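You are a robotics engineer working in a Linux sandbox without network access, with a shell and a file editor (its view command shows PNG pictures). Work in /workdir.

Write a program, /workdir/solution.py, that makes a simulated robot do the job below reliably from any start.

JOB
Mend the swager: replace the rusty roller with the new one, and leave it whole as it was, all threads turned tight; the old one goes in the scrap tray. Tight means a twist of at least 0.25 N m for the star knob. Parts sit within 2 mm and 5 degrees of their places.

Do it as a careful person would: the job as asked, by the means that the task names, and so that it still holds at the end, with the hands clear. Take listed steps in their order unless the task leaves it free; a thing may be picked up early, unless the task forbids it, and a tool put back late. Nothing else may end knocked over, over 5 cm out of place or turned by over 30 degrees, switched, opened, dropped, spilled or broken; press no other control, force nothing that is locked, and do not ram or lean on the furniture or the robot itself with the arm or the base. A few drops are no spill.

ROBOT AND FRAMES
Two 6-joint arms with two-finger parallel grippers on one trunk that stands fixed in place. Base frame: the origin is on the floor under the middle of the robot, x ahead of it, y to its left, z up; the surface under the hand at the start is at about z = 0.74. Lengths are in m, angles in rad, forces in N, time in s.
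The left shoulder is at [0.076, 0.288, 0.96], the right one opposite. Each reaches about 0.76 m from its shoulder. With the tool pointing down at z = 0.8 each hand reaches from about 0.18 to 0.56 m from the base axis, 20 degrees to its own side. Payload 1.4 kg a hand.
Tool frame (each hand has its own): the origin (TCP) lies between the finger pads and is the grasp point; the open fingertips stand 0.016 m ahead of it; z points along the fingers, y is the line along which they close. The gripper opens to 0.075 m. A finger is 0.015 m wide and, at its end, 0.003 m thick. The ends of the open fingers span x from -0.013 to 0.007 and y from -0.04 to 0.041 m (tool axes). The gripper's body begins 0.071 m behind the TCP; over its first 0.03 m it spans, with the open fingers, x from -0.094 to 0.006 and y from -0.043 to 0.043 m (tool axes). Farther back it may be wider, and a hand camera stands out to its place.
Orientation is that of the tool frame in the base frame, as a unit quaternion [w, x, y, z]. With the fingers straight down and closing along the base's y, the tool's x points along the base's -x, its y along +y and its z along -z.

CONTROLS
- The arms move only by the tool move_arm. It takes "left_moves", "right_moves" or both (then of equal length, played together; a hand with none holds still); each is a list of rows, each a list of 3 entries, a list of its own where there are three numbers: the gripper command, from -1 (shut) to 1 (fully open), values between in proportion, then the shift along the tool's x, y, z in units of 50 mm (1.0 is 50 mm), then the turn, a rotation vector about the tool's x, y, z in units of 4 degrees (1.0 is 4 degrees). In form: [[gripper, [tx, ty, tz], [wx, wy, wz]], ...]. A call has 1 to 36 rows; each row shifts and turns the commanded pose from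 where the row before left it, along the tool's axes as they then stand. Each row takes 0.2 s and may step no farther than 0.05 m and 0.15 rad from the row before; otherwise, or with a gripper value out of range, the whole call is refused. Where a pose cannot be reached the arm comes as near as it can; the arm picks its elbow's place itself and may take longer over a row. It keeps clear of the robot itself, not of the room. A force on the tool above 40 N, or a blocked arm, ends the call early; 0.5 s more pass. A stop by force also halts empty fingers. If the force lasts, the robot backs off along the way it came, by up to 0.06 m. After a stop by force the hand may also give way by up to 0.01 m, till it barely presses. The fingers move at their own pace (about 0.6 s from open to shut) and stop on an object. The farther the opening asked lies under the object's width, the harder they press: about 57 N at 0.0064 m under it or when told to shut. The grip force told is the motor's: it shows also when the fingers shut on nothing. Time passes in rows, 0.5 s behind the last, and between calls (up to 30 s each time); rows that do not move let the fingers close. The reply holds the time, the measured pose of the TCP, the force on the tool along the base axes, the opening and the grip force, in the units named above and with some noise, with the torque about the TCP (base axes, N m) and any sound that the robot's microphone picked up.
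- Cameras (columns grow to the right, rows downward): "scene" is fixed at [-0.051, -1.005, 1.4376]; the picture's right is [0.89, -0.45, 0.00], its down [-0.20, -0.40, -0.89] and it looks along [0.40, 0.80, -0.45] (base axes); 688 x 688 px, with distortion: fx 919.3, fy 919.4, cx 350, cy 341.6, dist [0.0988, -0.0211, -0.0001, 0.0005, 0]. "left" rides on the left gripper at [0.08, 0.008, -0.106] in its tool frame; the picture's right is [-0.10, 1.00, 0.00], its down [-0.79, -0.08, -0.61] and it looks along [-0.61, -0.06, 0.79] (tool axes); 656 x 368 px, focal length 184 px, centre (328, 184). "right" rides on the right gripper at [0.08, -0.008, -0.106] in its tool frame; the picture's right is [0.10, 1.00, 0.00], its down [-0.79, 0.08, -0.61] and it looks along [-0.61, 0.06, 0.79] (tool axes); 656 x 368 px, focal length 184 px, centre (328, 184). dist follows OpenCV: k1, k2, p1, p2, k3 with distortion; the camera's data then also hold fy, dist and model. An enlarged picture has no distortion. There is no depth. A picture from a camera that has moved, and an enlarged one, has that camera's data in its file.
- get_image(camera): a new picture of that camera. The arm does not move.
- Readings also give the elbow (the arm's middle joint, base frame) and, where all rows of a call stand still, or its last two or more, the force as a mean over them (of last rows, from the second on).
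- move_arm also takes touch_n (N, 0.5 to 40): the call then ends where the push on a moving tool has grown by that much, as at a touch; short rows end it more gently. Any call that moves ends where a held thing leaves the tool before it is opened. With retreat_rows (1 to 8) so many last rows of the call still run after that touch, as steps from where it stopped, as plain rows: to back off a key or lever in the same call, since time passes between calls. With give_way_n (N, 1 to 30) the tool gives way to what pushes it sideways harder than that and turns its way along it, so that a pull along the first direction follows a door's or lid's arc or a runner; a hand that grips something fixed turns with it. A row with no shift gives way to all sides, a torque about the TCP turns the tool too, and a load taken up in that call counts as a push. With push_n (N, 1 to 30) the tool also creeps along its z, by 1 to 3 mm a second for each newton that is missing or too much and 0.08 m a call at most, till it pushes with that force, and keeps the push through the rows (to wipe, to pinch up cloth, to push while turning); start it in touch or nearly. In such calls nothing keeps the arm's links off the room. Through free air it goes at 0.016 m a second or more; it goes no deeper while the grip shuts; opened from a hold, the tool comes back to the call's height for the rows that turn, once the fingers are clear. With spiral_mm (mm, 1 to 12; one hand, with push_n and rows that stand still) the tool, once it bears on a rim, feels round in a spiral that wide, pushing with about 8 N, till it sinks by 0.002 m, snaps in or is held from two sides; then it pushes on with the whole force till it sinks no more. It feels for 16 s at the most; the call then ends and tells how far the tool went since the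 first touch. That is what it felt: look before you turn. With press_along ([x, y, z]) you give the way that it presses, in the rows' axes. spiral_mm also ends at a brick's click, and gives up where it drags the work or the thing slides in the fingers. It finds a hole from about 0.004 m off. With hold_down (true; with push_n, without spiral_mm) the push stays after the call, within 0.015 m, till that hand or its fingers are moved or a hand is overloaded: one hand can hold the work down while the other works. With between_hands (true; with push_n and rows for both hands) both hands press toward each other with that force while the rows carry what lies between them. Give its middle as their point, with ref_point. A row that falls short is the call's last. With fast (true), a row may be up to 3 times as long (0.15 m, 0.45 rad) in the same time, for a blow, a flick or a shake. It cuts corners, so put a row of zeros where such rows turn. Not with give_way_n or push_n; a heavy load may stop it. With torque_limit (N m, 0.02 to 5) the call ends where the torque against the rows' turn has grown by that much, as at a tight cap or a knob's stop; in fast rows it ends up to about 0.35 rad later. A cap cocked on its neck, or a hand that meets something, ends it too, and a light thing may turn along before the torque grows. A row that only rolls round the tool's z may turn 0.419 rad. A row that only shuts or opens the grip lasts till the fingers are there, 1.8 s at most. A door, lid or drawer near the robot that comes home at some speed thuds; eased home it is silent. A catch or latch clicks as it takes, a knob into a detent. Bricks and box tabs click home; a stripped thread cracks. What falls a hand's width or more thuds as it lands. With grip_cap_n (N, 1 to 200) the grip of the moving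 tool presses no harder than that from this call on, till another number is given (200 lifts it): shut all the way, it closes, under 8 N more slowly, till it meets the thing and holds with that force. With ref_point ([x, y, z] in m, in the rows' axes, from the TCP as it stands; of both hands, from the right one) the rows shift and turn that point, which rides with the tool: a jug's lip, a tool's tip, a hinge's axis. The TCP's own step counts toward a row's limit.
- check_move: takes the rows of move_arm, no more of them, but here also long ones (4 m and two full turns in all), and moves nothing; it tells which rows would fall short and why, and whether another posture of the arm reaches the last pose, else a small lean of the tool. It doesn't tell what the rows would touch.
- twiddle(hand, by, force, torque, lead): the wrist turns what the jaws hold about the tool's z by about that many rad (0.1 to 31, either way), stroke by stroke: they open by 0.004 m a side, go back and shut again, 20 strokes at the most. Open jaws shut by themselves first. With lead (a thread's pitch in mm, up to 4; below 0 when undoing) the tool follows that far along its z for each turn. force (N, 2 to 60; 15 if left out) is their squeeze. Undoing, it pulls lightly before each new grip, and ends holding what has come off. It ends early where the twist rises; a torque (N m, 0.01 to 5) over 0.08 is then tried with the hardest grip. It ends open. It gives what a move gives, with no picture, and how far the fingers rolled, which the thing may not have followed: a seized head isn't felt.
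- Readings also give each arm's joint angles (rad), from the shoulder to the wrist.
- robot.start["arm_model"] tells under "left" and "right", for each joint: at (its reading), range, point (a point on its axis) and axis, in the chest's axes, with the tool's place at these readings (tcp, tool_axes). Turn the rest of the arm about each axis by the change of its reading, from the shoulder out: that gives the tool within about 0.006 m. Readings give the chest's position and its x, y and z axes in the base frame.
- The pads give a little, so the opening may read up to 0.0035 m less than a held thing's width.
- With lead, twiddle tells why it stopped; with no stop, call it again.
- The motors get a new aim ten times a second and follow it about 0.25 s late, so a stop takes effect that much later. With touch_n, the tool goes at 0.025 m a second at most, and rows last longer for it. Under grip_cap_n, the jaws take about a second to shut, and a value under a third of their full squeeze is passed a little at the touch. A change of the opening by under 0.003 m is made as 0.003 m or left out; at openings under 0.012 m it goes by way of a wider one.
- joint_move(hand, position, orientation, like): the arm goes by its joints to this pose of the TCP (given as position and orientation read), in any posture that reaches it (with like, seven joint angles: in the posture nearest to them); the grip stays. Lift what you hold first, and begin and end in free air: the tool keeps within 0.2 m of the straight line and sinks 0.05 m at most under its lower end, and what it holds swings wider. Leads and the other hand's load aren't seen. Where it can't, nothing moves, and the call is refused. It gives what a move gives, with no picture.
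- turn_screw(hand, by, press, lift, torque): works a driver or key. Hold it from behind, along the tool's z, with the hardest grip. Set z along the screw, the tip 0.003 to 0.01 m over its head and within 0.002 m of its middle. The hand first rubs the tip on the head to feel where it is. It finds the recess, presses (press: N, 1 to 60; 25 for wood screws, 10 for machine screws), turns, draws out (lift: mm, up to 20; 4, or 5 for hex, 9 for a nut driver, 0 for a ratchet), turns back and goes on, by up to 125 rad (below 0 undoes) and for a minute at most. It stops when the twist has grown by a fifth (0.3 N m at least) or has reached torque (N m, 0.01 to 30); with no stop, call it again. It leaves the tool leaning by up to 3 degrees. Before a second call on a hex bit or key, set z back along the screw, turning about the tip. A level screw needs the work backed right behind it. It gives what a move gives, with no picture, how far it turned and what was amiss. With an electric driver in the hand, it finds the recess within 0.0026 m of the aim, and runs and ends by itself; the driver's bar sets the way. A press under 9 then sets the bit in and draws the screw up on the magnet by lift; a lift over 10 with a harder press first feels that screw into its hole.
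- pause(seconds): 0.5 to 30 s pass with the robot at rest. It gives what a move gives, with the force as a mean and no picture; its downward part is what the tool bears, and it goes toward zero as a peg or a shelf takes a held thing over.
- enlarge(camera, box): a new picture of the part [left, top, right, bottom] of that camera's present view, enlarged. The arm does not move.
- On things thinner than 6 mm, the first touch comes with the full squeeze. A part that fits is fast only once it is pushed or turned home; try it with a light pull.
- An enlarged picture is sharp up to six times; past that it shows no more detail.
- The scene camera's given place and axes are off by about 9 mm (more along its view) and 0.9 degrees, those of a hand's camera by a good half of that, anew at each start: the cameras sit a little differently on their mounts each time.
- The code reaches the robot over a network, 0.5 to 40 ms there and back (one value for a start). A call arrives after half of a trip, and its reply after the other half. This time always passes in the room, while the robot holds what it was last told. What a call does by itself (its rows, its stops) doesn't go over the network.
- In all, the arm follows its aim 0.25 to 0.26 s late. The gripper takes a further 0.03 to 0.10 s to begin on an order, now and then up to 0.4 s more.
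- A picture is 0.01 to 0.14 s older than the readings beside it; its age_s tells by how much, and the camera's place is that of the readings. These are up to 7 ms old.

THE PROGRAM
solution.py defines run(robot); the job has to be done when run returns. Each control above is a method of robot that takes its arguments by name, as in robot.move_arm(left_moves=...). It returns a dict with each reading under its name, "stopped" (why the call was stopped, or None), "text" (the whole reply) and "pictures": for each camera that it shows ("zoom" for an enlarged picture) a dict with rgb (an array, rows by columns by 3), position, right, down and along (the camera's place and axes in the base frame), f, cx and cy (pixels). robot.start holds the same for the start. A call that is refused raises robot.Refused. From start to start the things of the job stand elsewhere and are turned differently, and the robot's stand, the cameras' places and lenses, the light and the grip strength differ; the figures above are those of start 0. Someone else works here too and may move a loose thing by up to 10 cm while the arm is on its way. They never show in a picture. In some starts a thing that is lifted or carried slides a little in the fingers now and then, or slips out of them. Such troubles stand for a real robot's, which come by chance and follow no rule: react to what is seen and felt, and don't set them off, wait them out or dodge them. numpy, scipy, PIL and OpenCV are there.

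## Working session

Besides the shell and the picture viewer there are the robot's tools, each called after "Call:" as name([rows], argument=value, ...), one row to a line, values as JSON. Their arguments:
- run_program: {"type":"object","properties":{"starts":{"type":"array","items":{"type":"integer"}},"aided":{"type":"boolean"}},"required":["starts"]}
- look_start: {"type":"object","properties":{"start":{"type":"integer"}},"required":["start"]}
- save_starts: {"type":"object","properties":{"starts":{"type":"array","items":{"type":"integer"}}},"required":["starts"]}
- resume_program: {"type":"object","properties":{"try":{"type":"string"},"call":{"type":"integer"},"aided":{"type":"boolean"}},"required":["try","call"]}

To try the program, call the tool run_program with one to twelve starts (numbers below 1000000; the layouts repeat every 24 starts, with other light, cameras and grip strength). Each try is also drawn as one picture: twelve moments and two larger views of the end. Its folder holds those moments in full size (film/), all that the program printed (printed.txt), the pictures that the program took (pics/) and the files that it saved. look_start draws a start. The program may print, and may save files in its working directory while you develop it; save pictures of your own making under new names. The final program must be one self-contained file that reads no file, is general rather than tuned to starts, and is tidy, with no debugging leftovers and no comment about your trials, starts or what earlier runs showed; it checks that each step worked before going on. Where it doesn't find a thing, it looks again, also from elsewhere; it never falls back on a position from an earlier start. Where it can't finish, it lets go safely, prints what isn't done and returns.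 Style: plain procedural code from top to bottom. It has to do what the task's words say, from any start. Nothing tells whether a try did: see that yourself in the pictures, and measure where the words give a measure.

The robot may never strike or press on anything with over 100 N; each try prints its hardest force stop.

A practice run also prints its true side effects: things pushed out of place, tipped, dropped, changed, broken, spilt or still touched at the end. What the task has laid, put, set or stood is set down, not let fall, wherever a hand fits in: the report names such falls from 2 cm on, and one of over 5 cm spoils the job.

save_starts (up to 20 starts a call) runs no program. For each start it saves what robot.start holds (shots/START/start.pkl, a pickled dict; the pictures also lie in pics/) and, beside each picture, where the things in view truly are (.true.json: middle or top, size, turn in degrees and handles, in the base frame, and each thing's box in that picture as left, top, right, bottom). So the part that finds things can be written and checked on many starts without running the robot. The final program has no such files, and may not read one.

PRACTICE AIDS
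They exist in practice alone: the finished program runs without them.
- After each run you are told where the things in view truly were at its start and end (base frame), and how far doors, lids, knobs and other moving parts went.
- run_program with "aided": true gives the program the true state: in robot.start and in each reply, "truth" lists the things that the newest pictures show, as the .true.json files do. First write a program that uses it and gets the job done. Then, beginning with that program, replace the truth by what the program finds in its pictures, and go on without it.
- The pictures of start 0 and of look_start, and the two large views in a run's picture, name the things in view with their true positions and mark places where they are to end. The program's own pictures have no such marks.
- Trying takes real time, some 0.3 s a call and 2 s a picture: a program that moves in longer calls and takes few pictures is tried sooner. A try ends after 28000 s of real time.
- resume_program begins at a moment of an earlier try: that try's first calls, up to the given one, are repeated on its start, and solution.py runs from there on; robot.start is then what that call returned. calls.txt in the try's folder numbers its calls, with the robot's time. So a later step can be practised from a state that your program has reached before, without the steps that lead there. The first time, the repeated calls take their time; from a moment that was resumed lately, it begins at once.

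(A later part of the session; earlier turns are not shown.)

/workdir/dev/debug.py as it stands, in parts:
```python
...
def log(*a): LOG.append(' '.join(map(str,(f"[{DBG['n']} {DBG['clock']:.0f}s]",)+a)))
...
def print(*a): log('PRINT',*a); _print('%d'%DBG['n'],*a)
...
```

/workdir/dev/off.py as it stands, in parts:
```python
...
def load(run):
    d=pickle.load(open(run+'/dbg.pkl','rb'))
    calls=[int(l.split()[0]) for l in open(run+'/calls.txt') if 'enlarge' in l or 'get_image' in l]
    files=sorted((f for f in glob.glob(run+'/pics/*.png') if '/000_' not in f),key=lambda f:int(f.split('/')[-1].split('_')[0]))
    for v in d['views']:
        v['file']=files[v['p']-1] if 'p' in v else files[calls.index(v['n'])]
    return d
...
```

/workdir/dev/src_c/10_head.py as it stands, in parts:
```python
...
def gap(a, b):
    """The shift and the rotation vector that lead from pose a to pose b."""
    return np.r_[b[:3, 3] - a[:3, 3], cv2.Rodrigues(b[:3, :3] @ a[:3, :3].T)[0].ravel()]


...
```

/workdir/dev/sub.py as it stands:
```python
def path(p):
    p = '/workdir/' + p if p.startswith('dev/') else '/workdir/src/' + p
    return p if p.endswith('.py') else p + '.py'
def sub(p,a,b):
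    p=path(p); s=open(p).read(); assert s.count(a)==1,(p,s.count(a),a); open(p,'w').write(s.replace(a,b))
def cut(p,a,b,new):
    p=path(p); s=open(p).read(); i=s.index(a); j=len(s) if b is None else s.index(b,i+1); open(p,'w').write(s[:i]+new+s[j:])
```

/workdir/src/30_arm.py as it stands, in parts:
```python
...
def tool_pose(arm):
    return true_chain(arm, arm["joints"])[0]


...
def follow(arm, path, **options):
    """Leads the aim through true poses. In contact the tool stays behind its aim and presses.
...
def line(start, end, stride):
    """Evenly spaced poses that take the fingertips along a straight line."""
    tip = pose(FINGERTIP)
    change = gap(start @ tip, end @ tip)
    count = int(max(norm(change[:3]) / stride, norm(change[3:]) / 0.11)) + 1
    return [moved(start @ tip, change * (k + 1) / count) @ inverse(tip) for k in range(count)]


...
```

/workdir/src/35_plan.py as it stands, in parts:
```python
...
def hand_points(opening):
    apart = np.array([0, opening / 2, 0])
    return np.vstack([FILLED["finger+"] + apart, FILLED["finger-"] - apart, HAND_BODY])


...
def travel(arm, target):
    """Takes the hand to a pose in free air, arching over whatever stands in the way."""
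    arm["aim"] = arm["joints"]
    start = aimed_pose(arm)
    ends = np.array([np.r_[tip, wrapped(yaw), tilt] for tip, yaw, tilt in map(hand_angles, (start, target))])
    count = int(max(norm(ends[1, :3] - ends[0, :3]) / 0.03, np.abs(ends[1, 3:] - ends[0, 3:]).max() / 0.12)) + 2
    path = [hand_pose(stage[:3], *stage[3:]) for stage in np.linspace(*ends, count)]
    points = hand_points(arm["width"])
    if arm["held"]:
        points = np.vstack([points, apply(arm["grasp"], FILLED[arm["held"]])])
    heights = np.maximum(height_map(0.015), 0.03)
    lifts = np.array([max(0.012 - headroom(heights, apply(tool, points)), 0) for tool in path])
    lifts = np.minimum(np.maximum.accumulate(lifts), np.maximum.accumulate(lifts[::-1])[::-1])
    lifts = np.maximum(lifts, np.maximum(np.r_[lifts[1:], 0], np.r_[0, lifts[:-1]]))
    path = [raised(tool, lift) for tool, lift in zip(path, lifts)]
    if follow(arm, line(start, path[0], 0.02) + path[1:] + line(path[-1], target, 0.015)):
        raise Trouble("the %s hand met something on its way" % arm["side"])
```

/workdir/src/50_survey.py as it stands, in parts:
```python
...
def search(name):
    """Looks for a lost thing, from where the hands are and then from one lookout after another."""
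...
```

```bash
cd /workdir && cat > dev/rawcalls.py <<'EOF'
import sys,pickle,numpy as np
np.set_printoptions(precision=3,suppress=True,linewidth=220)
d=pickle.load(open('runs/%s/dbg.pkl'%sys.argv[1],'rb'))
a,b=int(sys.argv[2]),int(sys.argv[3]); side=sys.argv[4]
for i,(k,kw,rep) in enumerate(d['calls'],1):
    if a<=i<=b and (side+'_moves') in kw:
        print(i,len(kw[side+'_moves']),'t',rep['clock'],'pos',np.array(rep[side+'_position']),'q',np.array(rep[side+'_orientation']),'j',np.array(rep[side+'_joint angles']),'F',rep[side+'_ft_force'],'T',rep[side+'_ft_torque'], (rep['stopped'] or '')[:60])
        extra=[l for l in rep['text'].split('\n') if not l.startswith(('left','right','chest','clock','stopped'))]
        if extra: print('     ',extra)
EOF
python dev/rawcalls.py 055_start30 205 288 right; python dev/rawcalls.py 055_start35 245 281 right; python dev/rawcalls.py 055_start35 275 281 left
```

```text
205 18 t 353.5 pos [ 0.363 -0.098  0.999] q [-0.029  0.193  0.71   0.677] j [ 0.099  0.236  0.     2.487 -0.899  0.333  1.641] F [-0.4, -0.3, -0.4] T [0.03, 0.03, 0.03] 
207 3 t 355.8 pos [ 0.39  -0.077  0.995] q [-0.037  0.207  0.707  0.675] j [ 0.152  0.339  0.     2.374 -0.913  0.391  1.696] F [-1.0, -0.6, -0.7] T [-0.02, 0.02, -0.02] 
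208 2 t 356.8 pos [ 0.392 -0.076  0.995] q [-0.035  0.21   0.707  0.675] j [ 0.154  0.34   0.     2.367 -0.911  0.4    1.702] F [-1.8, -0.6, -0.1] T [0.0, 0.0, 0.0] 
210 2 t 359.0 pos [ 0.392 -0.058  0.996] q [-0.039  0.212  0.708  0.673] j [ 0.208  0.351  0.     2.353 -0.922  0.45   1.73 ] F [-0.4, -0.2, 0.1] T [-0.01, 0.0, 0.01] 
212 2 t 361.2 pos [ 0.394 -0.051  0.997] q [-0.033  0.211  0.708  0.673] j [ 0.225  0.351  0.     2.344 -0.92   0.476  1.728] F [-1.4, -0.4, 0.9] T [-0.01, -0.02, 0.06] 
214 2 t 362.2 pos [ 0.393 -0.036  0.996] q [-0.032  0.21   0.706  0.675] j [ 0.269  0.372  0.     2.339 -0.963  0.517  1.754] F [-0.3, 0.2, 0.1] T [0.04, 0.01, 0.01] 
215 1 t 367.7 pos [ 0.393 -0.036  0.996] q [-0.031  0.212  0.706  0.675] j [ 0.269  0.372  0.     2.339 -0.963  0.52   1.756] F [-0.1, -1.3, 0.6] T [0.07, 0.04, -0.04] 
219 22 t 380.1 pos [ 0.266 -0.384  1.015] q [0.041 0.004 0.998 0.041] j [-0.394 -0.068  0.     1.744  1.419  1.464 -0.382] F [0.4, -0.5, -2.1] T [0.02, 0.03, -0.01] 
221 12 t 383.3 pos [ 0.33  -0.21   0.836] q [ 0.12  -0.268  0.954  0.067] j [ 0.284  0.148  0.     2.258  0.492  1.44  -0.248] F [-0.4, -0.2, -1.8] T [-0.04, 0.02, 0.01] 
223 6 t 385.2 pos [ 0.329 -0.208  0.796] q [ 0.119 -0.268  0.953  0.07 ] j [ 0.288  0.258  0.     2.325  0.318  1.435 -0.246] F [0.4, 0.0, -3.0] T [0.02, 0.03, 0.0] 
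224 2 t 386.1 pos [ 0.328 -0.208  0.791] q [ 0.119 -0.269  0.953  0.07 ] j [ 0.288  0.271  0.     2.335  0.295  1.435 -0.246] F [0.0, 0.1, -0.8] T [0.02, 0.01, 0.04] 
225 2 t 387.1 pos [ 0.329 -0.208  0.788] q [ 0.119 -0.269  0.953  0.071] j [ 0.288  0.281  0.     2.339  0.281  1.435 -0.246] F [-0.7, -0.7, 1.3] T [-0.03, 0.13, 0.0] 
226 3 t 388.2 pos [ 0.329 -0.208  0.788] q [ 0.119 -0.269  0.953  0.071] j [ 0.288  0.281  0.     2.339  0.279  1.435 -0.246] F [-1.6, -0.8, 6.3] T [-0.08, 0.17, -0.02] 
227 2 t 389.1 pos [ 0.328 -0.208  0.788] q [ 0.12  -0.269  0.953  0.07 ] j [ 0.288  0.279  0.     2.339  0.281  1.435 -0.246] F [0.3, -0.1, 2.9] T [-0.04, 0.13, 0.02] 
228 1 t 390.0 pos [ 0.328 -0.208  0.787] q [ 0.119 -0.269  0.953  0.07 ] j [ 0.288  0.281  0.     2.34   0.278  1.435 -0.246] F [-0.1, -1.0, 0.5] T [-0.01, 0.03, 0.01] 
229 4 t 391.4 pos [ 0.328 -0.209  0.816] q [ 0.117 -0.269  0.954  0.07 ] j [ 0.288  0.197  0.     2.297  0.408  1.435 -0.246] F [0.2, 1.3, 0.1] T [-0.02, -0.01, 0.0] 
233 4 t 393.3 pos [ 0.328 -0.209  0.816] q [ 0.118 -0.275  0.952  0.073] j [ 0.281  0.197  0.     2.297  0.408  1.426 -0.264] F [0.6, -0.1, -0.3] T [0.01, 0.01, 0.02] 
236 2 t 394.5 pos [ 0.33  -0.21   0.808] q [ 0.129 -0.274  0.95   0.073] j [ 0.278  0.209  0.     2.328  0.344  1.424 -0.265] F [0.4, 0.4, 0.5] T [-0.01, 0.01, -0.05] 
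237 2 t 395.5 pos [ 0.328 -0.21   0.801] q [ 0.117 -0.275  0.951  0.074] j [ 0.278  0.236  0.     2.323  0.346  1.422 -0.267] F [0.5, 0.1, -0.1] T [-0.04, 0.02, -0.04] 
238 3 t 396.6 pos [ 0.33  -0.209  0.79 ] q [ 0.123 -0.275  0.951  0.074] j [ 0.279  0.272  0.     2.34   0.283  1.422 -0.265] F [0.2, -0.2, -0.2] T [0.01, 0.07, -0.02] 
239 2 t 397.5 pos [ 0.329 -0.209  0.787] q [ 0.123 -0.275  0.951  0.075] j [ 0.278  0.278  0.     2.347  0.267  1.422 -0.265] F [0.8, -0.7, 0.6] T [0.01, 0.0, -0.04] 
240 1 t 403.0 pos [ 0.33  -0.209  0.787] q [ 0.125 -0.275  0.95   0.074] j [ 0.279  0.278  0.     2.347  0.262  1.422 -0.265] F [0.5, 0.6, 0.0] T [-0.03, 0.04, 0.04] 
241 5 t 404.6 pos [ 0.328 -0.209  0.81 ] q [ 0.12  -0.275  0.951  0.076] j [ 0.279  0.209  0.     2.314  0.375  1.421 -0.267] F [0.2, 0.2, -2.6] T [0.02, 0.0, -0.03] 
243 13 t 407.8 pos [ 0.267 -0.386  1.014] q [0.045 0.003 0.998 0.039] j [-0.398 -0.07   0.     1.745  1.412  1.464 -0.389] F [-0.2, 0.4, -1.8] T [0.01, 0.01, 0.0] 
244 22 t 412.8 pos [ 0.363 -0.028  0.998] q [-0.019  0.201  0.716  0.668] j [ 0.318  0.269  0.     2.443 -0.944  0.571  1.705] F [0.1, -0.5, -2.3] T [-0.05, 0.0, 0.01] 
257 1 t 426.4 pos [ 0.363 -0.028  0.999] q [-0.018  0.198  0.716  0.669] j [ 0.318  0.267  0.     2.44  -0.942  0.567  1.703] F [-0.9, -0.8, -2.3] T [-0.04, 0.01, -0.06] 
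258 8 t 428.5 pos [ 0.347 -0.085  1.004] q [-0.021  0.199  0.712  0.673] j [ 0.15   0.159  0.     2.55  -0.899  0.401  1.655] F [0.7, 0.0, -1.0] T [0.01, -0.02, 0.01] 
259 19 t 432.9 pos [ 0.267 -0.386  1.012] q [0.041 0.    0.998 0.041] j [-0.396 -0.061  0.     1.751  1.408  1.464 -0.394] F [0.4, -0.7, 0.6] T [0.0, 0.0, -0.01] 
275 23 t 458.3 pos [0.491 0.03  0.852] q [ 0.268 -0.092  0.959  0.001] j [0.71  0.883 0.    1.107 0.693 1.869 0.449] F [-3.2, -6.9, 10.1] T [0.33, 0.1, 0.19] 
277 4 t 459.7 pos [0.489 0.033 0.85 ] q [ 0.27  -0.091  0.959  0.001] j [0.717 0.881 0.    1.115 0.682 1.876 0.456] F [-7.2, -16.4, 20.0] T [0.59, 0.24, 0.39] 
278 4 t 461.0 pos [0.483 0.023 0.851] q [ 0.259 -0.104  0.96  -0.032] j [0.726 0.888 0.    1.093 0.754 1.918 0.436] F [-0.4, 0.9, 0.1] T [-0.07, 0.01, -0.01] stopped in row 4 (right hand): the force on the tool passed 
      ['stops so far: 1, the hardest at 44 N']
279 4 t 462.4 pos [0.487 0.027 0.844] q [ 0.267 -0.086  0.96  -0.016] j [0.721 0.887 0.    1.129 0.691 1.906 0.468] F [-4.9, -9.3, 7.2] T [-0.16, 0.02, 0.02] 
      ['stops so far: 1, the hardest at 44 N']
280 3 t 463.5 pos [0.487 0.029 0.841] q [ 0.268 -0.084  0.96  -0.016] j [0.723 0.899 0.    1.117 0.691 1.909 0.473] F [-3.6, -14.3, 9.7] T [-0.15, -0.05, -0.03] 
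      ['stops so far: 1, the hardest at 44 N']
281 4 t 465.2 pos [0.49  0.017 0.84 ] q [ 0.273 -0.086  0.957 -0.043] j [0.717 0.899 0.    1.124 0.7   1.955 0.457] F [1.0, 0.5, 0.8] T [-0.05, 0.0, 0.02] stopped in row 4 (right hand): the held thing left the tool;
      ['stops so far: 1, the hardest at 44 N']
282 5 t 466.8 pos [0.491 0.027 0.835] q [ 0.278 -0.079  0.957 -0.017] j [0.719 0.899 0.    1.15  0.642 1.922 0.475] F [-3.4, -10.7, 16.7] T [0.45, 0.08, 0.32] 
      ['stops so far: 1, the hardest at 44 N']
283 5 t 468.2 pos [0.487 0.015 0.836] q [ 0.269 -0.09   0.958 -0.047] j [0.721 0.899 0.    1.138 0.702 1.958 0.454] F [0.9, 2.4, 0.4] T [-0.05, -0.03, 0.02] stopped in row 5 (right hand): the force on the tool passed 
      ['stops so far: 2, the hardest at 44 N']
284 4 t 469.5 pos [0.489 0.025 0.834] q [ 0.275 -0.083  0.958 -0.023] j [0.723 0.899 0.    1.152 0.651 1.927 0.468] F [-5.4, -10.7, 12.7] T [0.53, -0.07, 0.23] 
      ['stops so far: 2, the hardest at 44 N']
285 4 t 470.8 pos [0.488 0.027 0.832] q [ 0.271 -0.084  0.959 -0.019] j [0.723 0.906 0.    1.141 0.658 1.918 0.471] F [-8.6, -18.2, 21.5] T [0.81, -0.03, 0.36] 
      ['stops so far: 2, the hardest at 44 N']
286 13 t 474.0 pos [0.492 0.031 0.859] q [ 0.274 -0.073  0.959 -0.002] j [0.714 0.88  0.    1.086 0.716 1.892 0.487] F [-1.9, -2.6, -1.1] T [0.02, 0.0, 0.01] 
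      ['stops so far: 2, the hardest at 44 N']
287 7 t 476.2 pos [0.474 0.08  0.843] q [ 0.31  -0.094  0.942  0.083] j [0.78  0.827 0.    1.293 0.41  1.824 0.503] F [-0.3, 0.7, 0.3] T [-0.03, 0.02, -0.02] 
      ['stops so far: 2, the hardest at 44 N']
245 2 t 396.1 pos [ 0.311 -0.236  0.789] q [ 0.138 -0.45   0.879  0.08 ] j [ 0.213  0.176  0.     2.47   0.265  1.346 -0.709] F [0.0, 0.1, -0.1] T [0.02, -0.04, -0.01] 
246 2 t 397.0 pos [ 0.311 -0.236  0.79 ] q [ 0.138 -0.45   0.878  0.081] j [ 0.213  0.176  0.     2.464  0.271  1.346 -0.709] F [-0.4, -0.5, 0.1] T [0.0, -0.02, -0.01] 
247 1 t 402.5 pos [ 0.311 -0.236  0.791] q [ 0.143 -0.45   0.878  0.082] j [ 0.211  0.168  0.     2.473  0.262  1.34  -0.709] F [0.4, 0.9, -0.6] T [-0.01, 0.07, 0.01] 
248 5 t 404.0 pos [ 0.312 -0.235  0.816] q [ 0.14  -0.45   0.878  0.083] j [ 0.215  0.089  0.     2.426  0.393  1.34  -0.707] F [-1.2, -0.3, -3.7] T [0.02, 0.0, 0.01] 
250 12 t 407.1 pos [ 0.269 -0.395  1.019] q [0.064 0.003 0.998 0.008] j [-0.401 -0.099  0.     1.749  1.379  1.508 -0.391] F [-0.7, 0.5, -3.1] T [-0.01, 0.0, 0.02] 
251 22 t 412.0 pos [ 0.373 -0.029  1.009] q [0.011 0.192 0.704 0.684] j [ 0.312  0.276  0.     2.433 -1.025  0.599  1.726] F [0.6, 0.0, -2.4] T [-0.07, 0.02, -0.01] 
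262 1 t 425.3 pos [ 0.373 -0.029  1.011] q [0.014 0.188 0.701 0.688] j [ 0.312  0.279  0.     2.433 -1.049  0.597  1.737] F [-0.4, -0.7, -0.8] T [-0.02, 0.02, 0.02] 
263 8 t 427.4 pos [ 0.354 -0.084  1.01 ] q [0.011 0.193 0.7   0.688] j [ 0.15   0.178  0.     2.56  -1.038  0.438  1.707] F [0.4, -0.2, -0.3] T [-0.02, 0.0, -0.03] 
264 19 t 431.8 pos [ 0.27  -0.397  1.016] q [0.054 0.006 0.998 0.015] j [-0.408 -0.072  0.     1.738  1.388  1.501 -0.393] F [0.5, 0.8, 0.8] T [-0.03, 0.01, 0.01] 
279 23 t 457.6 pos [0.406 0.036 0.864] q [ 0.212 -0.133  0.967 -0.048] j [0.845 0.778 0.    1.213 0.878 1.92  0.524] F [-7.1, -6.6, 13.8] T [-0.41, -0.19, -0.4] 
281 5 t 459.3 pos [0.4   0.017 0.868] q [ 0.197 -0.142  0.966 -0.09 ] j [0.845 0.778 0.    1.199 0.967 1.963 0.511] F [1.4, 0.9, 1.0] T [-0.06, 0.02, -0.04] stopped in row 5 (right hand): the force on the tool passed 
      ['stops so far: 1, the hardest at 40 N']
275 1 t 447.1 pos [0.429 0.259 0.783] q [ 0.154  0.066  0.986 -0.023] j [ 0.098  0.51   0.     2.014  0.309  1.534 -0.03 ] F [-0.7, -0.6, 1.0] T [0.03, 0.01, 0.03] 
276 4 t 448.4 pos [0.427 0.259 0.813] q [ 0.154  0.067  0.985 -0.023] j [ 0.099  0.435  0.     1.986  0.41   1.536 -0.03 ] F [0.3, 0.1, 1.0] T [-0.03, 0.01, 0.02] 
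278 14 t 452.5 pos [0.261 0.398 1.015] q [ 0.031 -0.001  0.999 -0.025] j [-0.428 -0.056  0.     1.731  1.431  1.499 -0.424] F [0.7, 0.1, -0.2] T [0.0, 0.02, 0.02] 
```

```bash
cd /workdir && python - <<'EOF'
import pickle,glob,re,numpy as np
for r,n in (('055_start30',275),('055_start35',279),('055_start27',None),('055_start26',None),('055_start42',None),('055_start31',None),('055_start44',None),('055_start46',None)):
    L=open('runs/%s/log.txt'%r).read().split('\n')
    i=[k for k,l in enumerate(L) if '== deliver rusty' in l][0]
    went=[l for l in L[i:i+4] if 'went' in l][-1]
    n=int(went.split()[0][1:]); side=went.split()[3]
    d=pickle.load(open('runs/%s/dbg.pkl'%r,'rb'))
    print(r,went,'width before',d['calls'][n-2][2][side+'_width'],'after',d['calls'][n-1][2][side+'_width'])
rows=[]
for f in sorted(glob.glob('runs/*/log.txt')):
    if int(f[5:8])<25: continue
    for l in open(f):
        m=re.search(r'(went|carried) (\w+) sag \[([^\]]*)\]',l)
        if m:
            v=np.array(m.group(3).split(),float); rows.append((np.linalg.norm(v),f[5:-8],l.strip()))
a=np.array([r[0] for r in rows]); print(len(a),np.percentile(a,[50,90,99,99.9]))
for r in sorted(rows,reverse=True)[:25]: print(r)
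EOF
```

```text
055_start30 [275 458s] went right sag [  6.9 -24.8  24.9] width before 0.0 after 0.0671
055_start35 [279 458s] went right sag [-17.4 -48.1  21.7] width before 0.0 after 0.0684
055_start27 [280 453s] went right sag [ -1.  -21.   32.4] width before 0.0 after 0.0677
055_start26 [309 486s] went left sag [1.3 3.7 0.9] width before 0.0 after 0.0681Traceback (most recent call last):
  File "<stdin>", line 8, in <module>
KeyError: 'right_width'
```

```bash
cd /workdir && python - <<'EOF'
import pickle,glob,re,numpy as np
rows=[]
for f in sorted(glob.glob('runs/*/log.txt')):
    if int(f[5:8])<25: continue
    for l in open(f):
        m=re.search(r'(went|carried) (\w+) sag \[([^\]]*)\]',l)
        if m:
            v=np.array(m.group(3).split(),float); rows.append((round(float(np.linalg.norm(v)),1),f[5:-8],l.strip()))
a=np.array([r[0] for r in rows]); print(len(a),np.percentile(a,[50,90,99,99.9]))
for r in sorted(rows,reverse=True)[:25]: print(r)
EOF
```

```text
1253 [ 4.7     8.3    11.848  37.8944]
(55.6, '055_start35', '[279 458s] went right sag [-17.4 -48.1  21.7]')
(38.6, '055_start27', '[280 453s] went right sag [ -1.  -21.   32.4]')
(35.8, '055_start30', '[275 458s] went right sag [  6.9 -24.8  24.9]')
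(27.2, '055_start35', '[291 476s] went right sag [-0.6 17.2 21.1]')
(16.4, '055_start30', '[287 476s] went right sag [ 0.6  9.9 13. ]')
(14.2, '054_start35', '[254 415s] went left sag [-1.2 -4.7 13.3]')
(13.9, '029_start61', '[227 377s] carried left sag [-1.1 -2.9 13.5]')
(13.0, '028_start38', '[179 321s] carried left sag [-0.6 -2.8 12.7]')
(12.9, '029_start60', '[250 390s] went left sag [ 2.3 -1.8 12.6]')
(12.8, '029_start55', '[221 360s] carried left sag [-0.9 -4.4 12. ]')
(12.2, '054_start25', '[294 477s] carried left sag [ 0.3 -3.8 11.6]')
(11.9, '055_start26', '[317 497s] carried left sag [ 1.2 -1.1 11.8]')
(11.9, '040_start122', '[225 377s] carried left sag [ 2.3 -1.1 11.6]')
(11.8, '051_start304', '[229 358s] carried left sag [-0.8 -4.1 11. ]')
(11.8, '028_start44', '[225 368s] carried left sag [-0.1 -2.9 11.4]')
(11.7, '055_start31', '[293 478s] carried left sag [ 3.5 -2.8 10.8]')
(11.5, '029_start50', '[217 361s] carried left sag [ 2.2 -1.9 11.1]')
(11.4, '055_start44', '[286 462s] carried left sag [ 0.5 -2.6 11.1]')
(11.3, '028_start43', '[200 336s] carried left sag [ 0.3 -3.4 10.8]')
(11.2, '029_start60', '[239 376s] carried left sag [ 1.4 -0.3 11.1]')
(11.2, '029_start56', '[199 339s] carried left sag [-2.4 -1.9 10.8]')
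(11.1, '054_start26', '[266 429s] carried left sag [ 3.3 -0.5 10.6]')
(11.0, '054_start39', '[274 448s] carried left sag [-1.8 -3.4 10.3]')
(10.8, '028_start38', '[272 438s] carried left sag [ 0.1 -0.3 10.8]')
(10.7, '029_start52', '[226 382s] carried right sag [ 0.2 -0.2 10.7]')
```

```bash
cd /workdir/dev && python - <<'EOF'
from sub import *
sub('35_plan','''    points = hand_points(arm["width"])
    if arm["held"]:''','''    points = np.vstack([hand_points(arm["width"]), hand_points(arm["opening"])])
    if arm["held"]:''')
sub('35_plan','''    if follow(arm, line(start, path[0], 0.02) + path[1:] + line(path[-1], target, 0.015)):
        raise''','''    stopped = follow(arm, line(start, path[0], 0.02) + path[1:] + line(path[-1], target, 0.015))
    if stopped or norm(gap(tool_pose(arm), target)[:3]) > 0.022:
        raise''')
EOF
cd /workdir && tail -22 src/35_plan.py && ./mk.sh dev/x_upturn.py && echo built
```

```text
def travel(arm, target):
    """Takes the hand to a pose in free air, arching over whatever stands in the way."""
    arm["aim"] = arm["joints"]
    start = aimed_pose(arm)
    ends = np.array([np.r_[tip, wrapped(yaw), tilt] for tip, yaw, tilt in map(hand_angles, (start, target))])
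    count = int(max(norm(ends[1, :3] - ends[0, :3]) / 0.03, np.abs(ends[1, 3:] - ends[0, 3:]).max() / 0.12)) + 2
    path = [hand_pose(stage[:3], *stage[3:]) for stage in np.linspace(*ends, count)]
    points = np.vstack([hand_points(arm["width"]), hand_points(arm["opening"])])
    if arm["held"]:
        points = np.vstack([points, apply(arm["grasp"], FILLED[arm["held"]])])
    heights = np.maximum(height_map(0.015), 0.03)
    lifts = np.array([max(0.012 - headroom(heights, apply(tool, points)), 0) for tool in path])
    lifts = np.minimum(np.maximum.accumulate(lifts), np.maximum.accumulate(lifts[::-1])[::-1])
    lifts = np.maximum(lifts, np.maximum(np.r_[lifts[1:], 0], np.r_[0, lifts[:-1]]))
    path = [raised(tool, lift) for tool, lift in zip(path, lifts)]
    stopped = follow(arm, line(start, path[0], 0.02) + path[1:] + line(path[-1], target, 0.015))
    if stopped or norm(gap(tool_pose(arm), target)[:3]) > 0.022:
        raise Trouble("the %s hand met something on its way" % arm["side"])


built
```

Call:
run_program(starts=[30,35,27], aided=true)

```text
start 30: the program ran to its end; ended at 921 s after 593 calls; force stops 0; side effects: none; picture: runs/056_start30/film.png
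truly, at the start (base frame, m): new roller middle [0.318, 0.051, 0.752], turned -21.0 degrees; black roller middle [0.48, -0.078, 0.792], turned -90.0 degrees; beading disc middle [0.48, 0.0, 0.801], turned -90.0 degrees; ring spacer middle [0.48, 0.0, 0.83], turned -90.0 degrees; bronze collar middle [0.48, 0.078, 0.82], turned -90.0 degrees; bronze collar middle [0.48, -0.078, 0.82], turned -90.0 degrees; bridge bar middle [0.48, 0.0, 0.843], turned -90.0 degrees; star knob middle [0.48, 0.0, 0.862], turned -90.0 degrees; rusty roller middle [0.48, 0.078, 0.792], turned -90.0 degrees; scrap tray top [0.475, -0.271, 0.744], turned -112.0 degrees; scrap tray middle [0.475, -0.271, 0.752], turned -112.0 degrees
truly, at the end (base frame, m): new roller middle [0.48, 0.078, 0.792], turned 10.0 degrees; black roller middle [0.48, -0.078, 0.792], turned -90.0 degrees; beading disc middle [0.48, 0.0, 0.801], turned -136.0 degrees; ring spacer middle [0.48, 0.0, 0.83], turned -91.0 degrees; bronze collar middle [0.48, 0.078, 0.82], turned -91.0 degrees; bronze collar middle [0.48, -0.078, 0.82], turned -90.0 degrees; bridge bar middle [0.48, -0.001, 0.843], turned -90.0 degrees; star knob middle [0.48, 0.0, 0.862], turned -101.0 degrees; rusty roller middle [0.482, -0.269, 0.756], turned -97.0 degrees; scrap tray top [0.475, -0.271, 0.744], turned -112.0 degrees; scrap tray middle [0.475, -0.271, 0.752], turned -112.0 degrees
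210 SETUP flip True right 0.0075
593 The swager is mended.

start 35: the program ran to its end; ended at 954 s after 630 calls; force stops 0; side effects: none; picture: runs/056_start35/film.png
truly, at the start (base frame, m): new roller middle [0.552, -0.046, 0.752], turned 59.0 degrees; black roller middle [0.43, -0.078, 0.792], turned -90.0 degrees; beading disc middle [0.43, 0.0, 0.801], turned -90.0 degrees; ring spacer middle [0.43, 0.0, 0.83], turned -90.0 degrees; bronze collar middle [0.43, 0.078, 0.82], turned -90.0 degrees; bronze collar middle [0.43, -0.078, 0.82], turned -90.0 degrees; bridge bar middle [0.43, 0.0, 0.843], turned -90.0 degrees; star knob middle [0.43, 0.0, 0.862], turned -90.0 degrees; rusty roller middle [0.43, 0.078, 0.792], turned -90.0 degrees; scrap tray top [0.468, -0.307, 0.744], turned -108.0 degrees; scrap tray middle [0.468, -0.307, 0.752], turned -108.0 degrees
truly, at the end (base frame, m): new roller middle [0.43, 0.078, 0.792], turned 1.0 degrees; black roller middle [0.43, -0.078, 0.792], turned -90.0 degrees; beading disc middle [0.43, 0.0, 0.801], turned -98.0 degrees; ring spacer middle [0.43, 0.0, 0.83], turned -90.0 degrees; bronze collar middle [0.43, 0.078, 0.82], turned -90.0 degrees; bronze collar middle [0.43, -0.078, 0.82], turned -90.0 degrees; bridge bar middle [0.43, 0.0, 0.843], turned -90.0 degrees; star knob middle [0.43, 0.0, 0.862], turned -99.0 degrees; rusty roller middle [0.474, -0.31, 0.756], turned -107.0 degrees; scrap tray top [0.468, -0.307, 0.744], turned -108.0 degrees; scrap tray middle [0.468, -0.307, 0.752], turned -108.0 degrees
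221 SETUP flip True right 0.0074
630 The swager is mended.

start 27: the program ran to its end; ended at 916 s after 617 calls; force stops 0; side effects: none; picture: runs/056_start27/film.png
truly, at the start (base frame, m): new roller middle [0.553, 0.166, 0.752], turned 125.0 degrees; black roller middle [0.43, -0.078, 0.792], turned -90.0 degrees; beading disc middle [0.43, 0.0, 0.801], turned -90.0 degrees; ring spacer middle [0.43, 0.0, 0.83], turned -90.0 degrees; bronze collar middle [0.43, 0.078, 0.82], turned -90.0 degrees; bronze collar middle [0.43, -0.078, 0.82], turned -90.0 degrees; bridge bar middle [0.43, 0.0, 0.843], turned -90.0 degrees; star knob middle [0.43, 0.0, 0.862], turned -90.0 degrees; rusty roller middle [0.43, 0.078, 0.792], turned -90.0 degrees; scrap tray top [0.466, -0.301, 0.744], turned -68.0 degrees; scrap tray middle [0.466, -0.301, 0.752], turned -68.0 degrees
truly, at the end (base frame, m): new roller middle [0.43, 0.078, 0.792], turned 108.0 degrees; black roller middle [0.43, -0.078, 0.792], turned -90.0 degrees; beading disc middle [0.43, 0.0, 0.801], turned -138.0 degrees; ring spacer middle [0.43, 0.0, 0.83], turned -90.0 degrees; bronze collar middle [0.43, 0.078, 0.82], turned -91.0 degrees; bronze collar middle [0.43, -0.078, 0.82], turned -90.0 degrees; bridge bar middle [0.431, -0.001, 0.843], turned -90.0 degrees; star knob middle [0.43, 0.0, 0.862], turned -98.0 degrees; rusty roller middle [0.47, -0.303, 0.756], turned -112.0 degrees; scrap tray top [0.466, -0.301, 0.744], turned -68.0 degrees; scrap tray middle [0.466, -0.301, 0.752], turned -68.0 degrees
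226 SETUP flip True right 0.0065
617 The swager is mended.
```

```bash
cd /workdir && cat src/*.py > solution.py && python -c "import solution; print('ok')" && awk 'length>115' solution.py | wc -l && grep -n -i "debug\|DBG\|truth\|pickle\|open(\|trial\|practice" solution.py; python -m pyflakes solution.py 2>&1 | head; cp solution.py dev/final_d.py && rm -rf dev/src_d && cp -r src dev/src_d && md5sum solution.py && wc -l solution.py
```

```text
ok
0
python3.13: No module named pyflakes
c3a66a90817621ff8a27e0510aa7ac30  solution.py
1743 solution.py
```

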